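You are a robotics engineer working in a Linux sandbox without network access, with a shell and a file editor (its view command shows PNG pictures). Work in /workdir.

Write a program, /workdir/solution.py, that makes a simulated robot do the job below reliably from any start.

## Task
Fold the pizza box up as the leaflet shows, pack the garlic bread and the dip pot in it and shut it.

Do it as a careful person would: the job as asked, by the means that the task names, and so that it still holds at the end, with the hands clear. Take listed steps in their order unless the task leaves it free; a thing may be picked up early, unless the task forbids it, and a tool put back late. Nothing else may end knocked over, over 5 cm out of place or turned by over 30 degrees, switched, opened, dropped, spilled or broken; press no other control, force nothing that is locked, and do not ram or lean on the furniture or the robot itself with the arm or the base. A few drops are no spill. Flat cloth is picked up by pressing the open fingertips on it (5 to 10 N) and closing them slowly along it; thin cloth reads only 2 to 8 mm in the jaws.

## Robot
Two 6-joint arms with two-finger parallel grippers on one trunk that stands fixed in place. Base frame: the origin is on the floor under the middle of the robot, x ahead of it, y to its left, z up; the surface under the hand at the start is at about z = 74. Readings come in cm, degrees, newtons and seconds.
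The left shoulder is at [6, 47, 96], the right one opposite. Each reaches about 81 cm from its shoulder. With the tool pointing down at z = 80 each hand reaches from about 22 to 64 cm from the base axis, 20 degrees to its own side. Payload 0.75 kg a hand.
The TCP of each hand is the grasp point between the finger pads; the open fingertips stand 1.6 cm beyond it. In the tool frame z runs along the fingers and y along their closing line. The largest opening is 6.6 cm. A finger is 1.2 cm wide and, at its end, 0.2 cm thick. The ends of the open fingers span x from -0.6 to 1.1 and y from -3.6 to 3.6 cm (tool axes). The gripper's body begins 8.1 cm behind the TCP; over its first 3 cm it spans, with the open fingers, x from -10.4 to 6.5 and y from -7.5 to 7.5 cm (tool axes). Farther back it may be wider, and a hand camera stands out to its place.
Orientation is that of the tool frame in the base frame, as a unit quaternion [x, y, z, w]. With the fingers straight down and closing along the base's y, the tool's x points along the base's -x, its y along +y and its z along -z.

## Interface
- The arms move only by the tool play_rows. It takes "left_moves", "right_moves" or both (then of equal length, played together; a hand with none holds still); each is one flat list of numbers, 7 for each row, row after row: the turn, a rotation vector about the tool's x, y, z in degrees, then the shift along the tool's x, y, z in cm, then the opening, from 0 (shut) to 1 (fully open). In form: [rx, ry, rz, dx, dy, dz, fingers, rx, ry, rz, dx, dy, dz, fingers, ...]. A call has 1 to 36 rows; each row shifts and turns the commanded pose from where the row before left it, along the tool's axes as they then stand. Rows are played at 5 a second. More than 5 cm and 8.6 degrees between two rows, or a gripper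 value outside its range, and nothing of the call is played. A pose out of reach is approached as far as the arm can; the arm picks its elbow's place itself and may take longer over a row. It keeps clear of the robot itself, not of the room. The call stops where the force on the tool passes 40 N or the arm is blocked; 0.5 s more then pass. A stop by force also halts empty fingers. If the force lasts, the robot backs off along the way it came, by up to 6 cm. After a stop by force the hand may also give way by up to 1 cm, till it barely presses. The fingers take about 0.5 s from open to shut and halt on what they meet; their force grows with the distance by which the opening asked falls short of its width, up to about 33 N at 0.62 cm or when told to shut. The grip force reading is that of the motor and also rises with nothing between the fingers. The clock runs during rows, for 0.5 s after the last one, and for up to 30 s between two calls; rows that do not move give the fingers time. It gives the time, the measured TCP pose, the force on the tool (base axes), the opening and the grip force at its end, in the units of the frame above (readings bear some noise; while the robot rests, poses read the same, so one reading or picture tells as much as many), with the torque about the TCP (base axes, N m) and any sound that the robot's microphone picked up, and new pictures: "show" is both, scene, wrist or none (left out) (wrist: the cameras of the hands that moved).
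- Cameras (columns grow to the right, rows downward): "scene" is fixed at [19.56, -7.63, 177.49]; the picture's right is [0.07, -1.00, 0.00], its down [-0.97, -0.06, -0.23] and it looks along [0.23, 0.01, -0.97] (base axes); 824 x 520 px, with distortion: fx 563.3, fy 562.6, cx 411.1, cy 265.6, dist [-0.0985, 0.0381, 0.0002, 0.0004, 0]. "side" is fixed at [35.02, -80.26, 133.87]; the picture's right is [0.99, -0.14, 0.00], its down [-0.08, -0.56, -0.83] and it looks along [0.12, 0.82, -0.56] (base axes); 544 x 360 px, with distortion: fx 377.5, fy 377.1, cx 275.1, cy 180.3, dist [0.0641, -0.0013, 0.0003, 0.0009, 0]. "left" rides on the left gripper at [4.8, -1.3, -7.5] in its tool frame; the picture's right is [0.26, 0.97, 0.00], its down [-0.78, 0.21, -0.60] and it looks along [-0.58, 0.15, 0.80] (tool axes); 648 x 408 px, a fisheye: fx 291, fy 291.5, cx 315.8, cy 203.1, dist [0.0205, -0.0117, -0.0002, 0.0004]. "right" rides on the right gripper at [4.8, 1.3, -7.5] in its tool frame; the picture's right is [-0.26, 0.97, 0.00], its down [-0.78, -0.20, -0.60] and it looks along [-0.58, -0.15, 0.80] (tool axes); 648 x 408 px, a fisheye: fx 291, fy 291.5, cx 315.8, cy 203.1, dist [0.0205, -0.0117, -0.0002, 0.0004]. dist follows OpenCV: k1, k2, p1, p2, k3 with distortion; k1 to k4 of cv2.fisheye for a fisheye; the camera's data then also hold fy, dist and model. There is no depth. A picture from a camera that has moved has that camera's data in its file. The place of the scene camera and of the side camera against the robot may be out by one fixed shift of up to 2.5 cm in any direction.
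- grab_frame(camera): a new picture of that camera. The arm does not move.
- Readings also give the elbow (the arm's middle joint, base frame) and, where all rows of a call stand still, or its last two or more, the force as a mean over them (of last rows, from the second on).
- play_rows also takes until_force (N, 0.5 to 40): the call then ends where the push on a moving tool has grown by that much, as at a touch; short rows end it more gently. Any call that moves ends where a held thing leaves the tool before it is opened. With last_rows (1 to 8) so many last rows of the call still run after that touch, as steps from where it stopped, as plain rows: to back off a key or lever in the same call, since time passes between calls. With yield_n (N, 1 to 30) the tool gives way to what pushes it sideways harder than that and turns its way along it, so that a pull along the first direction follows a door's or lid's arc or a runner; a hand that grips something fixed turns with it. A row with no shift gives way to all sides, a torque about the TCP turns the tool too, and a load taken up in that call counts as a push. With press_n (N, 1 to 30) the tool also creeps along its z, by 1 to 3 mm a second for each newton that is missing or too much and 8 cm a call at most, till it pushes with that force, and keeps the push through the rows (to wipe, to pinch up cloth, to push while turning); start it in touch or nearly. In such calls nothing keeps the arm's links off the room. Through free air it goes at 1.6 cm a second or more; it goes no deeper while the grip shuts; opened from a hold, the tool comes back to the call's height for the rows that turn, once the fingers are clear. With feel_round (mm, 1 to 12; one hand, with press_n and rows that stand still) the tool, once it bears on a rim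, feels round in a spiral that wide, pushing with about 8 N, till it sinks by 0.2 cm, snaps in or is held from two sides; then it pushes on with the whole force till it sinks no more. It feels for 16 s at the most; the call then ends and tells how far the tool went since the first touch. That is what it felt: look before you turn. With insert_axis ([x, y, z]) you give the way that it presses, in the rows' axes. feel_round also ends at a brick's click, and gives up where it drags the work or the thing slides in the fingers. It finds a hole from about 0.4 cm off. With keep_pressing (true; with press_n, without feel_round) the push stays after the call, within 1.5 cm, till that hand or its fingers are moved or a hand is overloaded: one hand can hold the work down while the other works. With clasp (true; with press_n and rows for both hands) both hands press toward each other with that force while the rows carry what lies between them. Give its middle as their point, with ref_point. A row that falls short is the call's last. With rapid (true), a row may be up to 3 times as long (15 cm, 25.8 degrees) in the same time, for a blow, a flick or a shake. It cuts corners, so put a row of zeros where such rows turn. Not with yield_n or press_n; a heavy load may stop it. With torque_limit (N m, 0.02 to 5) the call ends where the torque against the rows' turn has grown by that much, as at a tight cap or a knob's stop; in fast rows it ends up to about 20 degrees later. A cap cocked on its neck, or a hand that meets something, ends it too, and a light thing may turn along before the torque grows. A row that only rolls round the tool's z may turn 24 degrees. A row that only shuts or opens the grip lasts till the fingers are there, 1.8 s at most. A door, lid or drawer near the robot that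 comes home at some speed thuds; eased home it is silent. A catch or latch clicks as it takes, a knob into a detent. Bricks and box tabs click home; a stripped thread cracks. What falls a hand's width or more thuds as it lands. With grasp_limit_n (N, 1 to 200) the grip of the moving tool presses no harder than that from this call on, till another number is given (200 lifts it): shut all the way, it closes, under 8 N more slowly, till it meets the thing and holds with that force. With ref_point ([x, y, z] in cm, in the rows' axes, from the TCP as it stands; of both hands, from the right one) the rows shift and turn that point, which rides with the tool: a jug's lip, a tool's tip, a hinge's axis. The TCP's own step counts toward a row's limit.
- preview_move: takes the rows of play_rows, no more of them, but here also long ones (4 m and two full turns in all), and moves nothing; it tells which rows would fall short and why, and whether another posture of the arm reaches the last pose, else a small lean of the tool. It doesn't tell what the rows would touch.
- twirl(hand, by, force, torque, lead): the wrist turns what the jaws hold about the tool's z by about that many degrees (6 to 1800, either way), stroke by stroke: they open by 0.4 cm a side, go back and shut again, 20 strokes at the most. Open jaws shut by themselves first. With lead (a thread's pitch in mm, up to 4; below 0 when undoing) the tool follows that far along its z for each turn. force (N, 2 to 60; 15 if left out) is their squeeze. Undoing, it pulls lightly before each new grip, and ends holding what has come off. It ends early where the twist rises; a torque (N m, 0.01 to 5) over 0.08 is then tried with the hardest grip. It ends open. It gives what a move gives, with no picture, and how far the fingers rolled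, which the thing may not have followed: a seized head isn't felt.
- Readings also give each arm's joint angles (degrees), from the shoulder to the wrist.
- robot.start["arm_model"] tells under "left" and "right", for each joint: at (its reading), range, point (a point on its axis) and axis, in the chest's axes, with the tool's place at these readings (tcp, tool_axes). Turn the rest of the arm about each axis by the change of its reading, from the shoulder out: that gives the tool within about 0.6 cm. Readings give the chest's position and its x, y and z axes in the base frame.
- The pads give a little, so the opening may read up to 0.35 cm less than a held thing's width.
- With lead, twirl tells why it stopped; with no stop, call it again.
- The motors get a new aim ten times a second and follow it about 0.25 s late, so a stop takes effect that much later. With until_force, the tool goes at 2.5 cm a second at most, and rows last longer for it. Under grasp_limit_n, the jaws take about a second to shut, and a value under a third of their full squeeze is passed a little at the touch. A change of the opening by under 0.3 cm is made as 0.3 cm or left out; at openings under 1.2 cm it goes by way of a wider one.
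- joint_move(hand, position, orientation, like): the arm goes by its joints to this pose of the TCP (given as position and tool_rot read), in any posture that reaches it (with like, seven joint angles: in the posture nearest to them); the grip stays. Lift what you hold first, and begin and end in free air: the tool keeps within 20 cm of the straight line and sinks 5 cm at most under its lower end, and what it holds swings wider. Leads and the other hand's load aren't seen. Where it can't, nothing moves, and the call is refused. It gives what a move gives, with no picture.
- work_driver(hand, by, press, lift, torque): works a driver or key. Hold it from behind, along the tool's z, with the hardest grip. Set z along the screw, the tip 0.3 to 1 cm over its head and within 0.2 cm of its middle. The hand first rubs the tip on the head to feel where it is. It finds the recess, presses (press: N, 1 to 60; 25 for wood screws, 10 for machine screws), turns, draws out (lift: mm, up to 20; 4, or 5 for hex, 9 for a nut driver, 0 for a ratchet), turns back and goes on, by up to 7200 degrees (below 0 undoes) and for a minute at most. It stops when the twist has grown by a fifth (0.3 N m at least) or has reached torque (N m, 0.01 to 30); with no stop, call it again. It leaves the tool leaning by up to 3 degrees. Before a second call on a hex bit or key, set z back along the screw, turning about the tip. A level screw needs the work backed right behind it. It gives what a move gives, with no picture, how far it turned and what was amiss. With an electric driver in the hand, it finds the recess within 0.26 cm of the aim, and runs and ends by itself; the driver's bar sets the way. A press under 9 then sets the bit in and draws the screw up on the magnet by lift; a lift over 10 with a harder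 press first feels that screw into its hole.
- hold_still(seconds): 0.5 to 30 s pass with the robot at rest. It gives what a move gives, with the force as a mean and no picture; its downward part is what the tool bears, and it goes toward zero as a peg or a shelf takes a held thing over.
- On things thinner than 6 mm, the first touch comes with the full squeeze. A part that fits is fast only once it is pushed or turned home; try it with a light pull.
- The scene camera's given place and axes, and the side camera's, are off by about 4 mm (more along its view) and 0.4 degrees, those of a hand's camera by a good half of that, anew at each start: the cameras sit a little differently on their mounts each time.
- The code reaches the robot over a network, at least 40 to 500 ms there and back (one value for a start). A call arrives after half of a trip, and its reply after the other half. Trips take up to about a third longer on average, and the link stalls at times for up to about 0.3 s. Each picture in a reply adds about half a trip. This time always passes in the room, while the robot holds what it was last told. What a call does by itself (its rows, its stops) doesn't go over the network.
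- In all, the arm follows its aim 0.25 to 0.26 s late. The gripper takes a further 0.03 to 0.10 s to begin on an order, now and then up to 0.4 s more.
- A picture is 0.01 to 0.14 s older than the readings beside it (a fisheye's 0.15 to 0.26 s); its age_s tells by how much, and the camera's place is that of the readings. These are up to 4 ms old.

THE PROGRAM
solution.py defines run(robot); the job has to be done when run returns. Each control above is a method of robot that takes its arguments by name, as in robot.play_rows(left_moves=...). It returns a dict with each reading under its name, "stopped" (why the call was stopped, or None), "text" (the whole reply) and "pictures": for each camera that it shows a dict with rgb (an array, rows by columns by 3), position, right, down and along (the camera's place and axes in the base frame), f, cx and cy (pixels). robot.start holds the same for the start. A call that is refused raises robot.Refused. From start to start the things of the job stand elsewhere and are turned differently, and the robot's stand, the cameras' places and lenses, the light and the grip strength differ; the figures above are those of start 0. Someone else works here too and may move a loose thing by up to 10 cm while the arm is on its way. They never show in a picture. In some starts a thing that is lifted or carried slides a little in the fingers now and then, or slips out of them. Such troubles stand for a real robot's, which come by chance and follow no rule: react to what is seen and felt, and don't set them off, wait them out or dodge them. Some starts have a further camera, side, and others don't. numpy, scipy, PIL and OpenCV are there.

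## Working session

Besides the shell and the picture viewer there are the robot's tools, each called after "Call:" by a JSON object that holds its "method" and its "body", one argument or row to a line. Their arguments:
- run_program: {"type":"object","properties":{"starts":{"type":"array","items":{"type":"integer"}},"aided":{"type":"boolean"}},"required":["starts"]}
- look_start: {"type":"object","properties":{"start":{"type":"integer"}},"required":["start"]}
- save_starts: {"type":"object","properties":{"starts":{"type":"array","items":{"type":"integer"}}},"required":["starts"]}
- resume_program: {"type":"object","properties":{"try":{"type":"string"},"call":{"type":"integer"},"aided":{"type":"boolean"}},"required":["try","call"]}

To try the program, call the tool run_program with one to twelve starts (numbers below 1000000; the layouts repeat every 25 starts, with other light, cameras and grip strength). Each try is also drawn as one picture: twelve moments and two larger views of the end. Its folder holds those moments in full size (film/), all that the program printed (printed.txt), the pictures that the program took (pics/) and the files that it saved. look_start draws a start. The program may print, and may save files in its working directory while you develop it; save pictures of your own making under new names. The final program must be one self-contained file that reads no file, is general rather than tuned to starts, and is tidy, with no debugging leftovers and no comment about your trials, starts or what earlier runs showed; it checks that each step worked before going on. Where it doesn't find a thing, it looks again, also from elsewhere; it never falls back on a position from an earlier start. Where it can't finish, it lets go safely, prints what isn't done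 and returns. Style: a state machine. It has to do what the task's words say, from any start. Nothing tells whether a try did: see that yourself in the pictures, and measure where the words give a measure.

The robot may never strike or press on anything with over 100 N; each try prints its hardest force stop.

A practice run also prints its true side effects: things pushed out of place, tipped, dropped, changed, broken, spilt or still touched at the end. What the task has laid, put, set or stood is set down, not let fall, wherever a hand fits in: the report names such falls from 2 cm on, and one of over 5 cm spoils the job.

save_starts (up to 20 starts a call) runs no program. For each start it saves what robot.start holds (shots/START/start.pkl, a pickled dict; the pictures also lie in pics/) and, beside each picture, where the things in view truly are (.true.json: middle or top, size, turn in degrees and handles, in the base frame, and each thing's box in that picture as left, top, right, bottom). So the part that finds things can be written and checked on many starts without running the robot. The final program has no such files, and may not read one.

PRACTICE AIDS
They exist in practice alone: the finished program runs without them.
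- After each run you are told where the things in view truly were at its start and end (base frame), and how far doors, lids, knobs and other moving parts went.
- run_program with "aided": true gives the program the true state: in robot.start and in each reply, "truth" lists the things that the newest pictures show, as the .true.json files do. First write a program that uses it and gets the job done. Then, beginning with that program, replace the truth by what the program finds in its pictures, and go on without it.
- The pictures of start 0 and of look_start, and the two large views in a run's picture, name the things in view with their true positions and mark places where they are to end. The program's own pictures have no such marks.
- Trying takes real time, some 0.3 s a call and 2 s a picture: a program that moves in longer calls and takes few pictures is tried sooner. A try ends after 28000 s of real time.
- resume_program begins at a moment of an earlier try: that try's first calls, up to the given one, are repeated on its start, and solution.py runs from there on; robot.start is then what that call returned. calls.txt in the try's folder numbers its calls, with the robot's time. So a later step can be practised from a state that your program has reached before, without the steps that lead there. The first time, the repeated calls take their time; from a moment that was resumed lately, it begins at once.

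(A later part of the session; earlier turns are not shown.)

Call:
{"method": "resume_program", "body": {
  "try": "012_start1",
  "call": 19,
  "aided": true
}}

```text
start 1: the program crashed; ended at 64 s after 25 calls; force stops 0; side effects: pizza box is still touched; picture: runs/028_start1/film.png
truly, at the start (base frame, cm): pizza box middle [38.6, -1.4, 74.1], turned 7.0 degrees; garlic bread middle [56.6, 39.3, 75.2], turned 115.0 degrees; pizza box inside top [38.5, -1.2, 74.3], turned 7.0 degrees; dip pot middle [41.4, -38.5, 75.1], turned 73.0 degrees; pizza box back wall middle [37.0, 10.6, 74.1], turned to -0.0 degrees (shut 90.0, open 0.0); pizza box left back ear middle [25.5, 9.0, 74.1], turned to 0.0 degrees (shut 90.0, open 0.0); pizza box lid middle [35.5, 22.1, 74.1], turned to 0.0 degrees (shut 90.0, open 0.0); pizza box left lid wing middle [24.9, 21.1, 74.1], turned to 0.0 degrees (shut 90.0, open 0.0); pizza box right back ear middle [48.5, 12.1, 74.1], turned to 0.0 degrees (shut 90.0, open 0.0); pizza box left side middle [27.0, -2.9, 74.1], turned to 0.0 degrees (shut 90.0, open 0.0); pizza box left front ear middle [28.7, -15.1, 74.1], turned to -0.0 degrees (shut 90.0, open 0.0); pizza box right lid wing middle [46.0, 23.8, 74.1], turned to 0.0 degrees (shut 90.0, open 0.0); pizza box front wall middle [40.1, -13.4, 74.1], turned to -0.0 degrees (shut 90.0, open 0.0); pizza box wall top middle [40.5, -16.2, 74.1], turned to -0.0 degrees (shut 90.0, open 0.0); pizza box inner wall middle [40.9, -18.9, 74.1], turned to 0.0 degrees (shut 90.0, open 0.0); pizza box right side middle [50.1, 0.1, 74.1], turned to 0.0 degrees (shut 90.0, open 0.0)
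truly, at the end (base frame, cm): pizza box middle [39.0, -9.1, 74.1], turned 1.0 degrees; garlic bread middle [56.6, 39.3, 75.2], turned 115.0 degrees; pizza box inside top [39.0, -8.9, 74.3], turned 1.0 degrees; dip pot middle [41.4, -38.5, 75.1], turned 73.0 degrees; pizza box left side middle [27.4, -9.2, 74.2], turned to 0.0 degrees (shut 90.0, open 0.0); pizza box left front ear middle [27.6, -21.5, 74.2], turned to 0.0 degrees (shut 90.0, open 0.0); pizza box back wall middle [38.8, 3.1, 74.1], turned to 0.0 degrees (shut 90.0, open 0.0); pizza box right side middle [50.6, -8.9, 74.2], turned to 0.0 degrees (shut 90.0, open 0.0); pizza box front wall middle [39.2, -21.2, 74.2], turned to 0.0 degrees (shut 90.0, open 0.0); pizza box left back ear middle [27.2, 2.8, 74.2], turned to 0.0 degrees (shut 90.0, open 0.0); pizza box right back ear middle [50.4, 3.2, 74.2], turned to 0.0 degrees (shut 90.0, open 0.0); pizza box wall top middle [39.3, -24.0, 74.2], turned to 0.0 degrees (shut 90.0, open 0.0); pizza box inner wall middle [39.3, -26.7, 74.2], turned to 0.0 degrees (shut 90.0, open 0.0); pizza box right front ear middle [50.8, -21.1, 74.2], turned to 0.0 degrees (shut 90.0, open 0.0); pizza box lid middle [38.6, 14.7, 74.1], turned to -0.0 degrees (shut 90.0, open 0.0); pizza box left lid wing middle [28.0, 14.8, 74.2], turned to 0.0 degrees (shut 90.0, open 0.0)
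truly, parts that move: pizza box back wall turns from 90 (shut) to 0 (open) degrees: -0 at the start, -0 to -0 on the way, 0 at the end; pizza box left back ear turns from 90 (shut) to 0 (open) degrees: 0 at the start, 0 to 0 on the way, 0 at the end; pizza box lid turns from 90 (shut) to 0 (open) degrees: 0 at the start, 0 to 0 on the way, -0 at the end; pizza box left lid wing turns from 90 (shut) to 0 (open) degrees: 0 at the start, 0 to 0 on the way, 0 at the end; pizza box right back ear turns from 90 (shut) to 0 (open) degrees: 0 at the start, 0 to 0 on the way, 0 at the end; pizza box left side turns from 90 (shut) to 0 (open) degrees: 0 at the start, 0 to 0 on the way, 0 at the end; pizza box left front ear turns from 90 (shut) to 0 (open) degrees: -0 at the start, -0 to -0 on the way, 0 at the end; pizza box right lid wing turns from 90 (shut) to 0 (open) degrees: 0 at the start, 0 to 0 on the way, 0 at the end
dragged [-0.08 -0.08 -0.18] |F|20 d47 p34  box=[39.0, -9.0, 74.2] 1 t0
held [-0.04 -0.05 -0.24] |F|31 d54 p35  box=[39.0, -9.0, 74.1] 1 t0
CKPT held 25
push [-0.   -0.18  0.04] |F|35 d57 p74  box=[39.0, -9.0, 74.1] 1 t0
lifted [-0.78  0.14 -0.61] |F|32 d57 p76  box=[39.0, -9.0, 74.1] 1 t0
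rel [-0.27 -0.07  0.  ] |F|33 d58 p80  box=[39.0, -9.0, 74.1] 1 t0
at90 [-0.48  0.02 -0.41] |F|21 d48 p56  box=[39.0, -9.0, 74.1] 1 t0
flat [-0.52 -0.3  -0.66] |F|7 d45 p48  box=[39.0, -9.0, 74.1] 1 t0
free [-0.3  -0.05 -0.05] |F|20 d49 p58  box=[39.0, -9.0, 74.1] 1 t0
CKPT side1 39
push [-0.07  0.1   0.14] |F|17 d37 p22  box=[39.0, -9.0, 74.1] 1 t0
lifted [0.35 0.03 0.13] |F|11 d37 p27  box=[39.0, -9.0, 74.1] 1 t0
rel [ 0.01 -0.07 -0.13] |F|16 d36 p26  box=[39.0, -9.0, 74.1] 1 t0
   TEXT 44 right hand out of reach, approached as far as the arm can: row 4 (row 4: the arm can't take that pose from this posture; short by 0.9 cm and 6.0 degrees)
stopped: out of reach
Traceback (most recent call last):
  File "solution.py", line 659, in run
    d.look(); d.fold(A,d.f.at(sd*9.17,-6),sd*d.f.U,4.87,-d.f.V); ckpt(job,f'side{sd}')
              ~~~~~~^^^^^^^^^^^^^^^^^^^^^^^^^^^^^^^^^^^^^^^^^^^
  File "solution.py", line 648, in fold
    s.travel(arm,finger(hinge+(L+1.2)*N+.4*Z,R,OPENING,N),3); s.rig.settle(arm,within=.2)
    ~~~~~~~~^^^^^^^^^^^^^^^^^^^^^^^^^^^^^^^^^^^^^^^^^^^^^^^^
  File "solution.py", line 621, in travel
    s.go(arm,g.but(Z*max(0,top-g.tip[2]),force=0*Z),pose.but(Z*max(0,top-pose.tip[2])),pose,free=True)
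    ~~~~^^^^^^^^^^^^^^^^^^^^^^^^^^^^^^^^^^^^^^^^^^^^^^^^^^^^^^^^^^^^^^^^^^^^^^^^^^^^^^^^^^^^^^^^^^^^^^
  File "solution.py", line 618, in go
    if not s.rig.move({arm:list(poses)},**k): raise Failed('stopped')
           ~~~~~~~~~~^^^^^^^^^^^^^^^^^^^^^^^
  File "solution.py", line 225, in move
    return self.play(plans, free, options)
           ~~~~~~~~~^^^^^^^^^^^^^^^^^^^^^^
  File "solution.py", line 254, in play
    self.stopped(reply["stopped"] or "out of reach", plans)
    ~~~~~~~~~~~~^^^^^^^^^^^^^^^^^^^^^^^^^^^^^^^^^^^^^^^^^^^
  File "solution.py", line 264, in stopped
    raise Failed(why)
<run_path>.Failed: out of reach
```

```bash
cd /workdir && ls && cat mk.sh && wc -l src/* dev/*
```

```text
__pycache__
common.py
dev
fit9.pkl
m1.png
mk.sh
pics
runs
shots
solution.py
src
start0
#!/bin/bash
cd /workdir; cat src/[a-c]_*.py dev/tools.py dev/e4.py "$@" > solution.py; python3 -m py_compile solution.py
   62 src/a_geom.py
  226 src/b_arm.py
  237 src/c_see.py
   26 dev/a3.py
   37 dev/a4.py
   33 dev/a5.py
    8 dev/e1.py
   19 dev/e2.py
   29 dev/e3.py
   23 dev/e4.py
   22 dev/e5.py
   17 dev/e6.py
   66 dev/f1.py
   56 dev/fit0.py
  124 dev/lib.py
   46 dev/tools.py
 1031 total
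```

```bash
cd /workdir && cat src/a_geom.py src/b_arm.py
```

```text
"""Folds the pizza box, packs the garlic bread and the dip pot in it and shuts it.

Lengths are in cm, angles in degrees, forces in N.
"""
import re

import cv2
import numpy as np
from scipy.ndimage import map_coordinates
from scipy.optimize import least_squares
from scipy.spatial.transform import Rotation

X, Y, Z = np.eye(3)
HANDS = ("left", "right")
TABLE = 74.0
OPENING = 6.6
TIP = np.array([0.36, 0.0, 1.69])    # middle of the fingers' ends, in tool axes
TIP_HALF_WIDTH = 0.52


class Failed(Exception):
    """A step could not be done."""


# ---------------------------------------------------------------- geometry

def unit(v):
    v = np.asarray(v, float)
    return v / np.linalg.norm(v)


def cross(a, b):
    return np.array([a[1] * b[2] - a[2] * b[1], a[2] * b[0] - a[0] * b[2], a[0] * b[1] - a[1] * b[0]])


def turn(vector):
    """Rotation matrix of a rotation vector."""
    return cv2.Rodrigues(np.radians(np.asarray(vector, float)))[0]


def turn_vector(matrix):
    return np.degrees(Rotation.from_matrix(matrix).as_rotvec())


def sin(angle):
    return np.sin(np.radians(angle))


def cos(angle):
    return np.cos(np.radians(angle))


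def tool_axes(z, x):
    """Tool orientation with the fingers along z and the hand camera towards x."""
    z = unit(z)
    x = unit(x - np.dot(x, z) * z)
    return np.stack([x, cross(z, x), z], 1)


DOWN = tool_axes(-Z, -X)


# ---------------------------------------------------------------- arms

JOINTS = [0, 1, 3, 4, 5, 6]                                   # the entries of a joint reading that move
STIFFNESS = np.radians([500.0, 170.0, 330.0, 70.0, 90.0, 30.0])   # N m per degree
FRICTION = np.array([0.15, 0.43, 0.40, 0.20, 0.30, 0.24])     # lag of an unloaded joint
FRICTION_PER_LOAD = np.array([0.0, 0.09, 0.0, 0.0, 0.0, 0.0])
SAG_PER_LOAD = np.array([0.0, -0.18, -0.11, -1.0, -0.4, 0.0])


class Kinematics:
    def __init__(self, model, chest):
        self.zero = np.array(model["at"])[JOINTS]
        self.points = np.array(model["point"])[JOINTS] + chest
        self.axes = np.array([unit(model["axis"][j]) for j in JOINTS])
        self.limits = np.array(model["range"])[JOINTS]
        self.tcp = np.array(model["tcp"]) + chest
        self.tool = Rotation.from_matrix(np.array(model["tool_axes"]).T).as_matrix()

    def chain(self, q):
        """TCP, tool axes, and a point and the axis of each joint."""
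        R, t, points, axes = np.eye(3), np.zeros(3), [], []
        for axis, point, change in zip(self.axes, self.points, q - self.zero):
            points.append(R @ point + t)
            axes.append(R @ axis)
            S = turn(axis * change)
            t, R = t + R @ (point - S @ point), R @ S
        return R @ self.tcp + t, R @ self.tool, np.array(points), np.array(axes)

    def pose(self, q):
        return self.chain(q)[:2]

    def solve(self, p, R, q):
        """Joint angles near q for a TCP pose, or None."""
        for _ in range(40):
            at, S, points, axes = self.chain(q)
            error = np.r_[p - at, 20 * np.radians(turn_vector(R @ S.T))]
            if np.linalg.norm(error) < 0.003:
                inside = np.all((q > self.limits[:, 0] + 1) & (q < self.limits[:, 1] - 1))
                return q if inside else None
            J = np.c_[np.cross(axes, at - points), 20 * axes].T
            step = np.degrees(np.linalg.solve(J.T @ J + 0.05 * np.eye(6), J.T @ error))
            q = q + step * min(1.0, 15 / np.abs(step).max())
        return None

    def torques(self, q, force):
        """Joint torques of the arm's own weight, and those that give a force at the fingertips."""
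        p, R, points, axes = self.chain(q)
        masses = (((points[1] + points[2]) / 2, 7.8, 2), ((points[2] + points[4]) / 2, 6.9, 3), (p - 11 * R[:, 2], 8.8, 6))
        weight = np.zeros(6)
        for place, newtons, carried in masses:
            weight[:carried] -= newtons * np.cross(axes, place - points)[:carried, 2] / 100
        return weight, np.cross(axes, p + R @ TIP - points) @ force / 100


class Pose:
    """A goal of a hand: where the middle of the fingertips is, the tool axes, the opening and the push."""

    def __init__(self, tip, R, width, force=(0, 0, 0)):
        self.tip, self.R, self.width, self.force = np.asarray(tip, float), R, width, np.asarray(force, float)

    def but(self, by=(0, 0, 0), **changes):
        fields = dict(tip=self.tip + by, R=self.R, width=self.width, force=self.force)
        return Pose(**{**fields, **changes})

    def towards(self, other, t):
        R = self.R @ turn(t * turn_vector(self.R.T @ other.R))
        return Pose(self.tip + t * (other.tip - self.tip), R, self.width + t * (other.width - self.width),
                    self.force + t * (other.force - self.force))


class Arm:
    """One arm: takes true fingertip poses and makes up for joint offsets, sag and friction."""

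    def __init__(self, name, start):
        self.name = name
        self.side = 1 if name == "left" else -1
        self.kin = Kinematics(start["arm_model"][name], np.array(start["chest position"]))
        self.offset = np.zeros(6)        # true joint angles less their readings
        self.trim = np.zeros((2, 6))     # learnt extra lag, running backwards and forwards
        self.way = np.ones(6)
        self.read(start)
        self.rest()

    def read(self, reply):
        self.q = np.array(reply[self.name + "_joint angles"])[JOINTS]
        self.width = reply[self.name + "_gripper_width"]
        self.reading = (np.array(reply[self.name + "_position"]),
                        Rotation.from_quat(reply[self.name + "_tool_rot"]).as_matrix())

    def rest(self):
        """Take the present place as goal and command."""
        self.command, self.aim, self.sent, self.goal = self.reading, self.q, self.q, self.now()

    def now(self):
        p, R = self.kin.pose(self.q + self.offset)
        return Pose(p + R @ TIP, R, self.width)

    def joints_for(self, pose, near):
        q = self.kin.solve(pose.tip - pose.R @ TIP, pose.R, near + self.offset)
        return None if q is None else q - self.offset

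    def lag(self, q, way, force):
        weight, push = self.kin.torques(q, force)
        trim = np.where(way > 0, self.trim[1], self.trim[0])
        return (FRICTION + FRICTION_PER_LOAD * np.abs(weight)) * way + SAG_PER_LOAD * weight + trim + push / STIFFNESS

    def path(self, waypoints, step, swing):
        poses, last = [], self.goal
        for goal in waypoints:
            size = max(np.linalg.norm(goal.tip - last.tip) / step, np.linalg.norm(turn_vector(last.R.T @ goal.R)) / swing)
            n = max(1, int(np.ceil(size - 1e-6)))
            poses += [last.towards(goal, (i + 1) / n) for i in range(n)]
            last = goal
        return poses

    def plan(self, poses):
        """For each pose: itself, its joint angles, the joints' directions and the angles to ask for."""
        rows, q, way, turned_at = [], self.aim, self.way, self.aim
        for pose in poses:
            q = self.joints_for(pose, q)
            if q is None:
                raise Failed(f"the {self.name} hand does not reach {np.round(pose.tip, 1)}")
            way = np.where((q - turned_at) * way < -0.08, -way, way)
            turned_at = np.where((q - turned_at) * way > 0, q, turned_at)
            rows.append((pose, q, way, q + self.lag(q, way, pose.force)))
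        return rows

    def learn(self, before):
        """After a move through free air: note how far each joint that moved has lagged."""
        moved = (self.q - before) * self.way > 0.25
        surprise = np.clip(self.sent - self.q - self.lag(self.aim, self.way, np.zeros(3)), -0.8, 0.8)
        gain = np.array([0.5, 0.8, 0.7, 0.4, 0.4, 0.4])
        for row, sign in enumerate((-1, 1)):
            self.trim[row] += moved * gain * surprise * np.where(self.way == sign, 1.0, 0.3)


class Rig:
    """Both arms and the cameras."""

    def __init__(self, robot):
        self.robot = robot
        self.arms = {name: Arm(name, robot.start) for name in HANDS}
        self.cameras = list(robot.start["pictures"])
        self.heard = ""

    def take(self, reply):
        for arm in self.arms.values():
            arm.read(reply)
        self.heard += reply["text"]
        return reply

    def jump(self, arm, pose):
        """Go by the joints; this also tells the exact commanded pose."""
        p = pose.tip - pose.R @ TIP
        self.take(self.robot.joint_move(hand=arm.name, position=p.tolist(),
                                        orientation=Rotation.from_matrix(pose.R).as_quat().tolist()))
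        arm.rest()
        arm.command, arm.goal.width = (p, pose.R), arm.width

    def move(self, paths, step=3.5, swing=7.5, free=False, **options):
        """Play the waypoints of one or both arms together. False if the robot stopped on the way."""
        plans = {arm: arm.plan(arm.path(way, step, swing)) for arm, way in paths.items()}
        return self.play(plans, free, options)

    def play(self, plans, free, options):
        count = max(len(plan) for plan in plans.values())
        rows, commands = [], {arm: arm.command for arm in plans}
        for i in range(count):
            steps = {arm: plan[min(i, len(plan) - 1)] for arm, plan in plans.items()}
            ends = {arm: arm.kin.pose(step[3]) for arm, step in steps.items()}
            shifts = {arm: ends[arm][0] - commands[arm][0] for arm in plans}
            turns = {arm: turn_vector(commands[arm][1].T @ ends[arm][1]) for arm in plans}
            parts = 1 + int(max(max(np.linalg.norm(shifts[a]) / 4.9, np.linalg.norm(turns[a]) / 8.5) for a in plans))
            for _ in range(parts):
                row = {}
                for arm, step in steps.items():
                    p, R = commands[arm]
                    opening = min(1.0, max(0.0, step[0].width / OPENING))
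                    commands[arm] = (p + shifts[arm] / parts, R @ turn(turns[arm] / parts))
                    row[arm] = ([*(turns[arm] / parts), *(R.T @ shifts[arm] / parts), opening], step, commands[arm])
                rows.append(row)
        before = {arm: arm.q for arm in plans}
        for first in range(0, len(rows), 36):
            chunk = rows[first:first + 36]
            moves = {arm.name + "_moves": [float(v) for row in chunk for v in row[arm][0]] for arm in plans}
            reply = self.take(self.robot.play_rows(**moves, **options))
            stop = reply["stopped"] and re.search(r"row (\d+)", reply["stopped"])
            last = chunk[min(int(stop.group(1)), len(chunk)) - 1] if stop else chunk[-1]
            for arm in plans:
                (arm.goal, arm.aim, arm.way, arm.sent), arm.command = last[arm][1:]
            if reply["stopped"] or "out of reach" in reply["text"]:
                self.stopped(reply["stopped"] or "out of reach", plans)
                return False
        if free:
            for arm in plans:
                arm.learn(before[arm])
        return True

    def stopped(self, why, arms):
        print("stopped:", why)
        if "reach" in why:
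            raise Failed(why)
        for arm in arms:
            width = arm.goal.width
            arm.rest()
            arm.goal.width = width

    def settle(self, *arms, within=0.12):
        """In free air: correct what is left of the error."""
        for _ in range(3):
            plans = {}
            for arm in arms:
                if np.linalg.norm(arm.now().tip - arm.goal.tip) > within:
                    error = arm.aim - arm.q
                    way = np.where(np.abs(error) > 0.11, np.sign(error), arm.way)
                    sent = np.where(way == arm.way, arm.sent + error * (error * way > 0.06), arm.aim + arm.lag(arm.aim, way, np.zeros(3)))
                    plans[arm] = [(arm.goal, arm.aim, way, sent)]
            if not plans:
                break
            self.play(plans, True, {})

    def picture(self, camera):
        picture = self.robot.grab_frame(camera=camera)["pictures"][camera]
        return View(camera, picture, self.arms.get(camera))
```

```bash
cd /workdir && cat src/c_see.py dev/tools.py dev/e4.py
```

```text
# ---------------------------------------------------------------- cameras

class Camera:
    def __init__(self, data, position, axes):
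        self.data, self.position, self.axes = data, position, axes

    def moved(self, shift, rotation):
        return Camera(self.data, self.position + shift, turn(rotation) @ self.axes)

    def project(self, points):
        """Pixels of points; those behind the camera land far outside the picture."""
        local = (points - self.position) @ self.axes
        x, y, z = local[..., 0], local[..., 1], local[..., 2]
        k = self.data["dist"]
        if self.data["model"] == "fisheye":
            r = np.hypot(x, y) + 1e-9
            t = np.minimum(np.arctan2(r, z), 1.6)
            s = t * t
            scale = t * (1 + s * (k[0] + s * (k[1] + s * (k[2] + s * k[3])))) / r
            a, b = x * scale, y * scale
        else:
            x, y = np.clip(x / np.maximum(z, 1e-3), -1.4, 1.4), np.clip(y / np.maximum(z, 1e-3), -1.4, 1.4)
            s = x * x + y * y
            scale = 1 + s * (k[0] + s * (k[1] + s * k[4]))
            a = x * scale + 2 * k[2] * x * y + k[3] * (s + 2 * x * x)
            b = y * scale + k[2] * (s + 2 * y * y) + 2 * k[3] * x * y
        return np.stack([self.data["f"] * a + self.data["cx"], self.data["fy"] * b + self.data["cy"]], -1)

    def normals(self, points, tangents, outwards):
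        """Pixels of points on edges, and the edges' outward normals in the picture."""
        at = self.project(points)
        t = self.project(points + 0.05 * tangents) - at
        n = np.c_[t[:, 1], -t[:, 0]] / (np.linalg.norm(t, axis=1)[:, None] + 1e-9)
        return at, n * np.where(((self.project(points + 0.05 * outwards) - at) * n).sum(1) < 0, -1, 1)[:, None]


def sample(image, pixels, outside=0.0):
    return map_coordinates(image, [pixels[..., 1], pixels[..., 0]], order=1, cval=outside)


def peaks(response, offsets):
    """Place and height of the highest point of each row, and whether it lies inside the row."""
    i, j = np.arange(len(response)), response.argmax(1)
    k = np.clip(j, 1, response.shape[1] - 2)
    a, b, c = response[i, k - 1], response[i, k], response[i, k + 1]
    fine = np.clip(0.5 * (a - c) / (a - 2 * b + c - 1e-9), -0.5, 0.5)
    return offsets[k] + fine * (offsets[1] - offsets[0]), b, j == k


class View:
    """A picture with the pose that the robot gives for it."""

    def __init__(self, name, picture, arm):
        self.name, self.arm, self.rgb = name, arm, picture["rgb"]
        data = {key: picture[key] for key in ("f", "fy", "cx", "cy", "dist", "model")}
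        axes = np.stack([picture["right"], picture["down"], picture["along"]], 1)
        self.given = Camera(data, np.array(picture["position"], float), Rotation.from_matrix(axes).as_matrix())
        if arm:
            self.q, self.width = arm.q, arm.width
            p, R = arm.kin.pose(arm.q)
            self.mount = Camera(data, (self.given.position - p) @ R, R.T @ self.given.axes)
        self.smooth = cv2.GaussianBlur(self.rgb.astype(np.float32), (0, 0), 0.8)
        self.balance(np.ones(3))

    def balance(self, grey):
        """Brightness and brownness of each pixel, given the colour of something grey."""
        self.colour = self.smooth * (grey.mean() / grey).astype(np.float32)
        self.light = self.colour.sum(2)
        self.brown = (self.colour[..., 0] - self.colour[..., 2]) / (self.light + 20)

    def camera(self, error):
        """The true camera; error is its shift and turn, followed for a hand camera by the joint offsets."""
        if not self.arm:
            return self.given.moved(error[:3], error[3:6])
        p, R = self.arm.kin.pose(self.q + error[6:])
        mount = self.mount.moved(error[:3], error[3:6])
        return Camera(mount.data, p + R @ mount.position, R @ mount.axes)

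    def table_colour(self, camera, centre):
        """Median colour of the bare table round a place."""
        x, y = np.meshgrid(np.arange(-10, 22, 1.0), np.arange(-45, 45, 1.0))
        pixels = camera.project(np.stack([centre[0] + x, centre[1] + y, np.full(x.shape, TABLE)], -1).reshape(-1, 3))
        colours = np.stack([sample(self.smooth[..., c], pixels) for c in range(3)], 1)
        light = colours.sum(1)
        if np.count_nonzero(light > 30) < 100:
            return None
        colours = colours[light > 0.55 * np.percentile(light[light > 30], 80)]
        warmth = (colours[:, 0] - colours[:, 2]) / colours.sum(1)
        return np.median(colours[warmth < np.percentile(warmth, 10) + 0.04], 0)


# ---------------------------------------------------------------- the flat blank and calibration

CARD = 0.3
HALF_OUTLINE = [(0, -19.97), (3.3, -19.97), (3.4, -20.27), (6.9, -20.27), (7.0, -19.97), (8.65, -19.97), (8.8, -15.3),
                (9.4, -15.35), (13.0, -15.35), (13.85, -13.5), (14.04, -9.3), (14.04, 9.3), (13.85, 13.1), (13.0, 14.95),
                (9.4, 14.95), (9.0, 15.2), (10.9, 16.3), (12.84, 19.7), (12.84, 30.65), (8.8, 32.25), (8.75, 32.87),
                (8.14, 32.87), (7.24, 37.02), (0, 37.02)]
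OUTLINE = np.array(HALF_OUTLINE + [(-u, v) for u, v in HALF_OUTLINE[::-1]], float)


def edge_points(polygon, spacing):
    """Points along the longer edges of an anticlockwise polygon, with their outward normals."""
    points, normals = [], []
    for a, b in zip(polygon, np.roll(polygon, -1, 0)):
        length = np.linalg.norm(b - a)
        if length > 1.5:
            d = (b - a) / length
            for s in np.arange(0.4, length - 0.39, spacing):
                points.append([*(a + s * d), 0])
                normals.append([d[1], -d[0], 0])
    return np.array(points), np.array(normals)


OUTLINE_POINTS, OUTLINE_NORMALS = edge_points(OUTLINE, 0.6)


def on_table(place, points):
    """Points of the blank in the base frame; place is its x, y and turn."""
    return points @ turn(Z * place[2]).T + [place[0], place[1], TABLE]


def table_map(view, camera, layer, cell, height=TABLE + CARD):
    """A layer of a picture laid on the table top. Rows run along x from 0, columns along y from -80."""
    x, y = np.meshgrid(np.arange(0, 90, cell), np.arange(-80, 80, cell), indexing="ij")
    pixels = camera.project(np.stack([x, y, np.full(x.shape, height)], -1)).astype(np.float32)
    return cv2.remap(layer, pixels[..., 0], pixels[..., 1], cv2.INTER_LINEAR)


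def match_blank(view, camera, turns, near=None):
    """Where the blank's shape fits the brown of a picture best: its place and the fit."""
    cell, half = 0.5, 84
    lit = view.light > 0.4 * np.percentile(view.light, 75)
    evidence = table_map(view, camera, (np.clip((view.brown - 0.1) / 0.06, -1, 1) * lit).astype(np.float32), cell)
    evidence = np.pad(evidence, half)
    if near is not None:
        i, j = int(near[0] / cell), int((near[1] + 80) / cell)
        corner = np.maximum([i - 10, j - 10], 0)
        evidence = evidence[corner[0]:i + 11 + 2 * half, corner[1]:j + 11 + 2 * half]
    else:
        corner = np.zeros(2)
    best = (-np.inf, None)
    for angle in turns:
        shape = np.zeros((2 * half + 1, 2 * half + 1), np.uint8)
        corners = OUTLINE @ turn(Z * angle)[:2, :2].T / cell + half
        cv2.fillPoly(shape, [np.round(corners[:, ::-1] * 16).astype(np.int32)], 1, shift=4)
        pattern = 2.0 * shape.astype(np.float32) - cv2.dilate(shape, np.ones((11, 11), np.uint8))
        _, score, _, (j, i) = cv2.minMaxLoc(cv2.matchTemplate(evidence, pattern, cv2.TM_CCORR))
        if score / np.abs(pattern).sum() > best[0]:
            best = (score / np.abs(pattern).sum(), np.array([(i + corner[0]) * cell, (j + corner[1]) * cell - 80, angle]))
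    return best[1], best[0]


def outline_edges(view, camera, place, reach):
    """Points of the blank's outline, with the pixels and normals of the edges found near them."""
    points, outwards = on_table(place, OUTLINE_POINTS), OUTLINE_NORMALS @ turn(Z * place[2]).T
    lift = np.outer(((camera.position - points) * outwards).sum(1) < 0, Z) * CARD
    at, n = camera.normals(points + lift, np.cross(Z, outwards), outwards)
    offsets = np.arange(-reach - 4, reach + 4.01, 0.5)
    line = at[:, None] + offsets[None, :, None] * n[:, None]
    brown, light = sample(view.brown, line), sample(view.light, line)
    response = brown[:, 5:-11] - brown[:, 11:-5]
    response[(light[:, 16:] < 0.55 * light[:, :-16]) | (brown[:, :-16] < 0.09)] = 0
    offset, height, inside = peaks(response, offsets[8:-8])
    good = inside & (height > 0.05)
    return (OUTLINE_POINTS + lift)[good], (at + offset[:, None] * n)[good], n[good]


def edge_misfit(camera, points, pixels, normals):
    return ((camera.project(points) - pixels) * normals).sum(1)


def finger_outline(width):
    """Points, tangents and outward directions of the edges near the fingertips, in tool axes."""
    rows = []
    for s in (1, -1):
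        for t in np.linspace(0.3, 2.0, 6):
            rows.append(([0.1 + 0.3 * t, s * width / 2, TIP[2]], X, Z))
            rows.append(([-0.16 - 0.2 * t, s * width / 2, 1.6 - t], [-0.2, 0, -1], -X))
            rows.append(([0.88 + 0.21 * t, s * (width / 2 + 0.15 + 0.41 * t), 1.6 - t], [0.21, s * 0.41, -1], X))
    return [np.array(column, float) for column in zip(*rows)]


def finger_edges(view, error, reach):
    points, tangents, outwards = finger_outline(view.width)
    at, n = view.mount.moved(error[:3], error[3:6]).normals(points, tangents, outwards)
    offsets = np.arange(-reach - 1, reach + 1.01, 0.25)
    light = sample(view.light, at[:, None] + offsets[None, :, None] * n[:, None])
    offset, height, good = peaks(light[:, 8:] - light[:, :-8], offsets[4:-4])
    good &= height > 25
    return points[good], (at + offset[:, None] * n)[good], n[good]


def align_view(view, camera, place):
    """The outline's edges in one view, found by shifting and turning that view's camera alone."""
    seen, _ = match_blank(view, camera, place[2] + np.arange(-9, 9.1, 1.5), near=place)
    x = np.zeros(6)
    for reach in (16, 10, 6, 3):
        points, pixels, normals = outline_edges(view, camera.moved(x[:3], x[3:]), seen, reach)
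        world = on_table(seen, points)
        x = least_squares(lambda x: np.r_[edge_misfit(camera.moved(x[:3], x[3:]), world, pixels, normals), x[:3], x[3:] / 3],
                          x, loss="cauchy", f_scale=max(0.7, reach / 6), max_nfev=15).x
    return points, pixels, normals


SPREAD = {"hand": np.r_[[0.25] * 3, [0.25] * 3, 0.6, 0.4, 0.4, 1.5, 0.8, 3.0], "fixed": np.r_[[1.5] * 3, [0.4] * 3]}


def calibrate(views, place):
    """Find the blank's place and each camera's errors together, from views of the flat blank.

    Returns the place, the errors by camera and the share of the edges that fit."""
    spread = {v.name: SPREAD["hand" if v.arm else "fixed"] for v in views}
    ends = np.cumsum([3] + [len(s) for s in spread.values()])
    slots = {name: slice(a, b) for name, a, b in zip(spread, ends, ends[1:])}
    x = np.r_[place, np.zeros(ends[-1] - 3)]
    for reach in (None, 6, 3, 3):
        if reach:
            edges = [outline_edges(v, v.camera(x[slots[v.name]]), x[:3], reach) for v in views]
        else:
            edges = [align_view(v, v.camera(x[slots[v.name]]), place) for v in views]
        fingers = [(v, finger_edges(v, x[slots[v.name]], reach or 14)) for v in views if v.arm and v.width > 6]

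        def misfit(x):
            parts = [edge_misfit(v.camera(x[slots[v.name]]), on_table(x[:3], e[0]), *e[1:]) for v, e in zip(views, edges)]
            parts += [edge_misfit(v.mount.moved(*x[slots[v.name]][:6].reshape(2, 3)), *e) for v, e in fingers]
            return np.concatenate(parts)

        def cost(x):
            e, scale = misfit(x), 1.0 if reach else 3.0
            soft = np.sign(e) * scale * np.sqrt(np.log1p((e / scale) ** 2))
            return np.r_[soft / 3, x[3:] / np.concatenate(list(spread.values()))]

        x = least_squares(cost, x, max_nfev=12).x
    return x[:3], {name: x[slot] for name, slot in slots.items()}, np.mean(np.abs(misfit(x)) < 1.2)


# ---- dev tools
import pickle, glob, time
np.set_printoptions(precision=2, suppress=True, linewidth=200)
class Spy:
    def __init__(s,r): s.r=r; s.n=0; s.truth={t['name']:t for t in r.start.get('truth') or []}; s.Refused=r.Refused; s.start=r.start; s.pics=[]; s.time=0; s.tag=''
    def __getattr__(s,a):
        f=getattr(s.r,a)
        def call(**k):
            s.n+=1; r=f(**k); s.last=r if 'time' in r else s.__dict__.get('last'); s.time=r.get('time',s.time)
            s.truth.update({t['name']:t for t in r.get('truth') or []})
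            for c,p in (r.get('pictures') or {}).items(): s.pics.append(dict(n=s.n,tag=s.tag,cam=c,pic=p,truth=dict(s.truth),r={k:v for k,v in (s.last or s.start).items() if k not in('pictures','truth','text','arm_model')}))
            for l in r['text'].split('\n'):
                if any(w in l for w in('sound','heard','click','thud')): print('   SOUND',s.n,l[:120])
                elif a!='preview_move' and not re.match(r'(time|left_|right_|left joints|right joints|taken|chest|picture|truth|$)',l) and l[:25] not in s.__dict__.setdefault('seen',set()): s.seen.add(l[:25]); print('   TEXT',s.n,l[:260])
            return r
        return call
SHORT={'left side':'Ls','right side':'Rs','left front ear':'Lfe','right front ear':'Rfe','left back ear':'Lbe','right back ear':'Rbe','front wall':'fw','wall top':'wt','inner wall':'iw','back wall':'bw','lid':'lid','left lid wing':'Lw','right lid wing':'Rw','lid flap':'fl'}
def angles(spy):
    T=spy.truth
    if 'pizza box' not in T: return ''
    b=T['pizza box']
    return ' '.join(f"{v}={T['pizza box '+k]['now']:.0f}" for k,v in SHORT.items() if 'pizza box '+k in T and abs(T['pizza box '+k]['now'])>0.6)+f" box={b['centre']} {b['yaw']:.0f} t{b['tilt']}"
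def _make(n): return object.__new__(globals()[n])
class Pk(pickle.Pickler):
    def persistent_id(s,o): return 'make' if o is _make else 'spy' if isinstance(o,Spy) else None
    def reducer_override(s,o):
        n=type(o).__name__
        if not isinstance(o,type) and globals().get(n) is type(o) and type(o).__module__==Spy.__module__: return _make,(n,),o.__dict__
        return NotImplemented
def ckpt(job,name):
    spy=job.rig.robot
    with open(f'ck_{name}.pkl','wb') as f: Pk(f).dump((spy.n,spy.truth,job))
    print('CKPT',name,spy.n)
def load(robot,run,name):
    spy=Spy(robot); u=pickle.Unpickler(open(glob.glob(f'/workdir/runs/{run}*/ck_{name}.pkl')[0],'rb'))
    class U(pickle.Unpickler):
        def persistent_load(s,i): return _make if i=='make' else spy
    spy.n,spy.truth,job=U(open(glob.glob(f'/workdir/runs/{run}*/ck_{name}.pkl')[0],'rb')).load(); return job
def dump(spy): pickle.dump(spy.pics,open('log.pkl','wb'))

class J: pass
def finger(at,R,width,toward,force=(0,0,0),floor=True):
    """Pose whose finger on the side 'toward' has the lowest inner corner of its end at 'at'."""
    s=np.sign(R[:,1]@toward); x=-np.sign(R[2,0])*TIP_HALF_WIDTH*min(1,abs(R[2,0])/0.1)
    tip=at-R@[x,s*width/2,0]
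    return Pose(tip+Z*max(0,-s*R[2,1]*0.2),R,width,force)
def cal(robot):
    spy=Spy(robot); rig=Rig(spy); job=J(); job.rig=rig; t0=time.process_time()
    for a in rig.arms.values(): rig.jump(a,Pose([28,a.side*52,104],DOWN,6.6))
    views=[rig.picture(c) for c in rig.cameras if c not in HANDS]
    def bal(v,centre):
        g=v.table_colour(v.given,centre)
        if g is not None: v.balance(g)
    for v in views: bal(v,[42,0])
    place,score=match_blank(views[0],views[0].given,np.r_[-60:61:3,120:241:3]); print('coarse',place,score,angles(spy))
    mid=on_table(place,np.array([0,8.,0]))
    for k in range(5):
      for a in rig.arms.values():
        s=a.side
        dx,dy,h,z,x=[(-4,20,26,(0,-.1,-1),(-1,-.2,0)),(-6,16,16,(0,-.6,-1),(-1,.5,0)),(-8,17,20,(.1,-.7,-1),(-.2,1,0)),(2,22,14,(.2,-.3,-1),(.6,1,0)),(-10,24,22,(.4,-.2,-1),(-1,1,0))][k]
        m=np.array([1,s,1]); job.__dict__.setdefault('w',{})[a]=[Pose([40+dx,mid[1]+s*dy,TABLE+h],tool_axes(m*z,-m*x*[1,1,1]*-1),6.6)]
      rig.move(job.w,free=True)
      for a in rig.arms.values():
        v=rig.picture(a.name); bal(v,place); views.append(v)
    t1=time.process_time(); place,err,share=calibrate(views,place); print(place,share,time.process_time()-t1)
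    for k,e in err.items(): print(k,e)
    for a in rig.arms.values(): a.offset=err[a.name][6:]; a.goal=a.now()
    job.place,job.err=place,err; del job.w
    job.t0=spy.truth['pizza box']['centre']; ckpt(job,'cal'); return job
```

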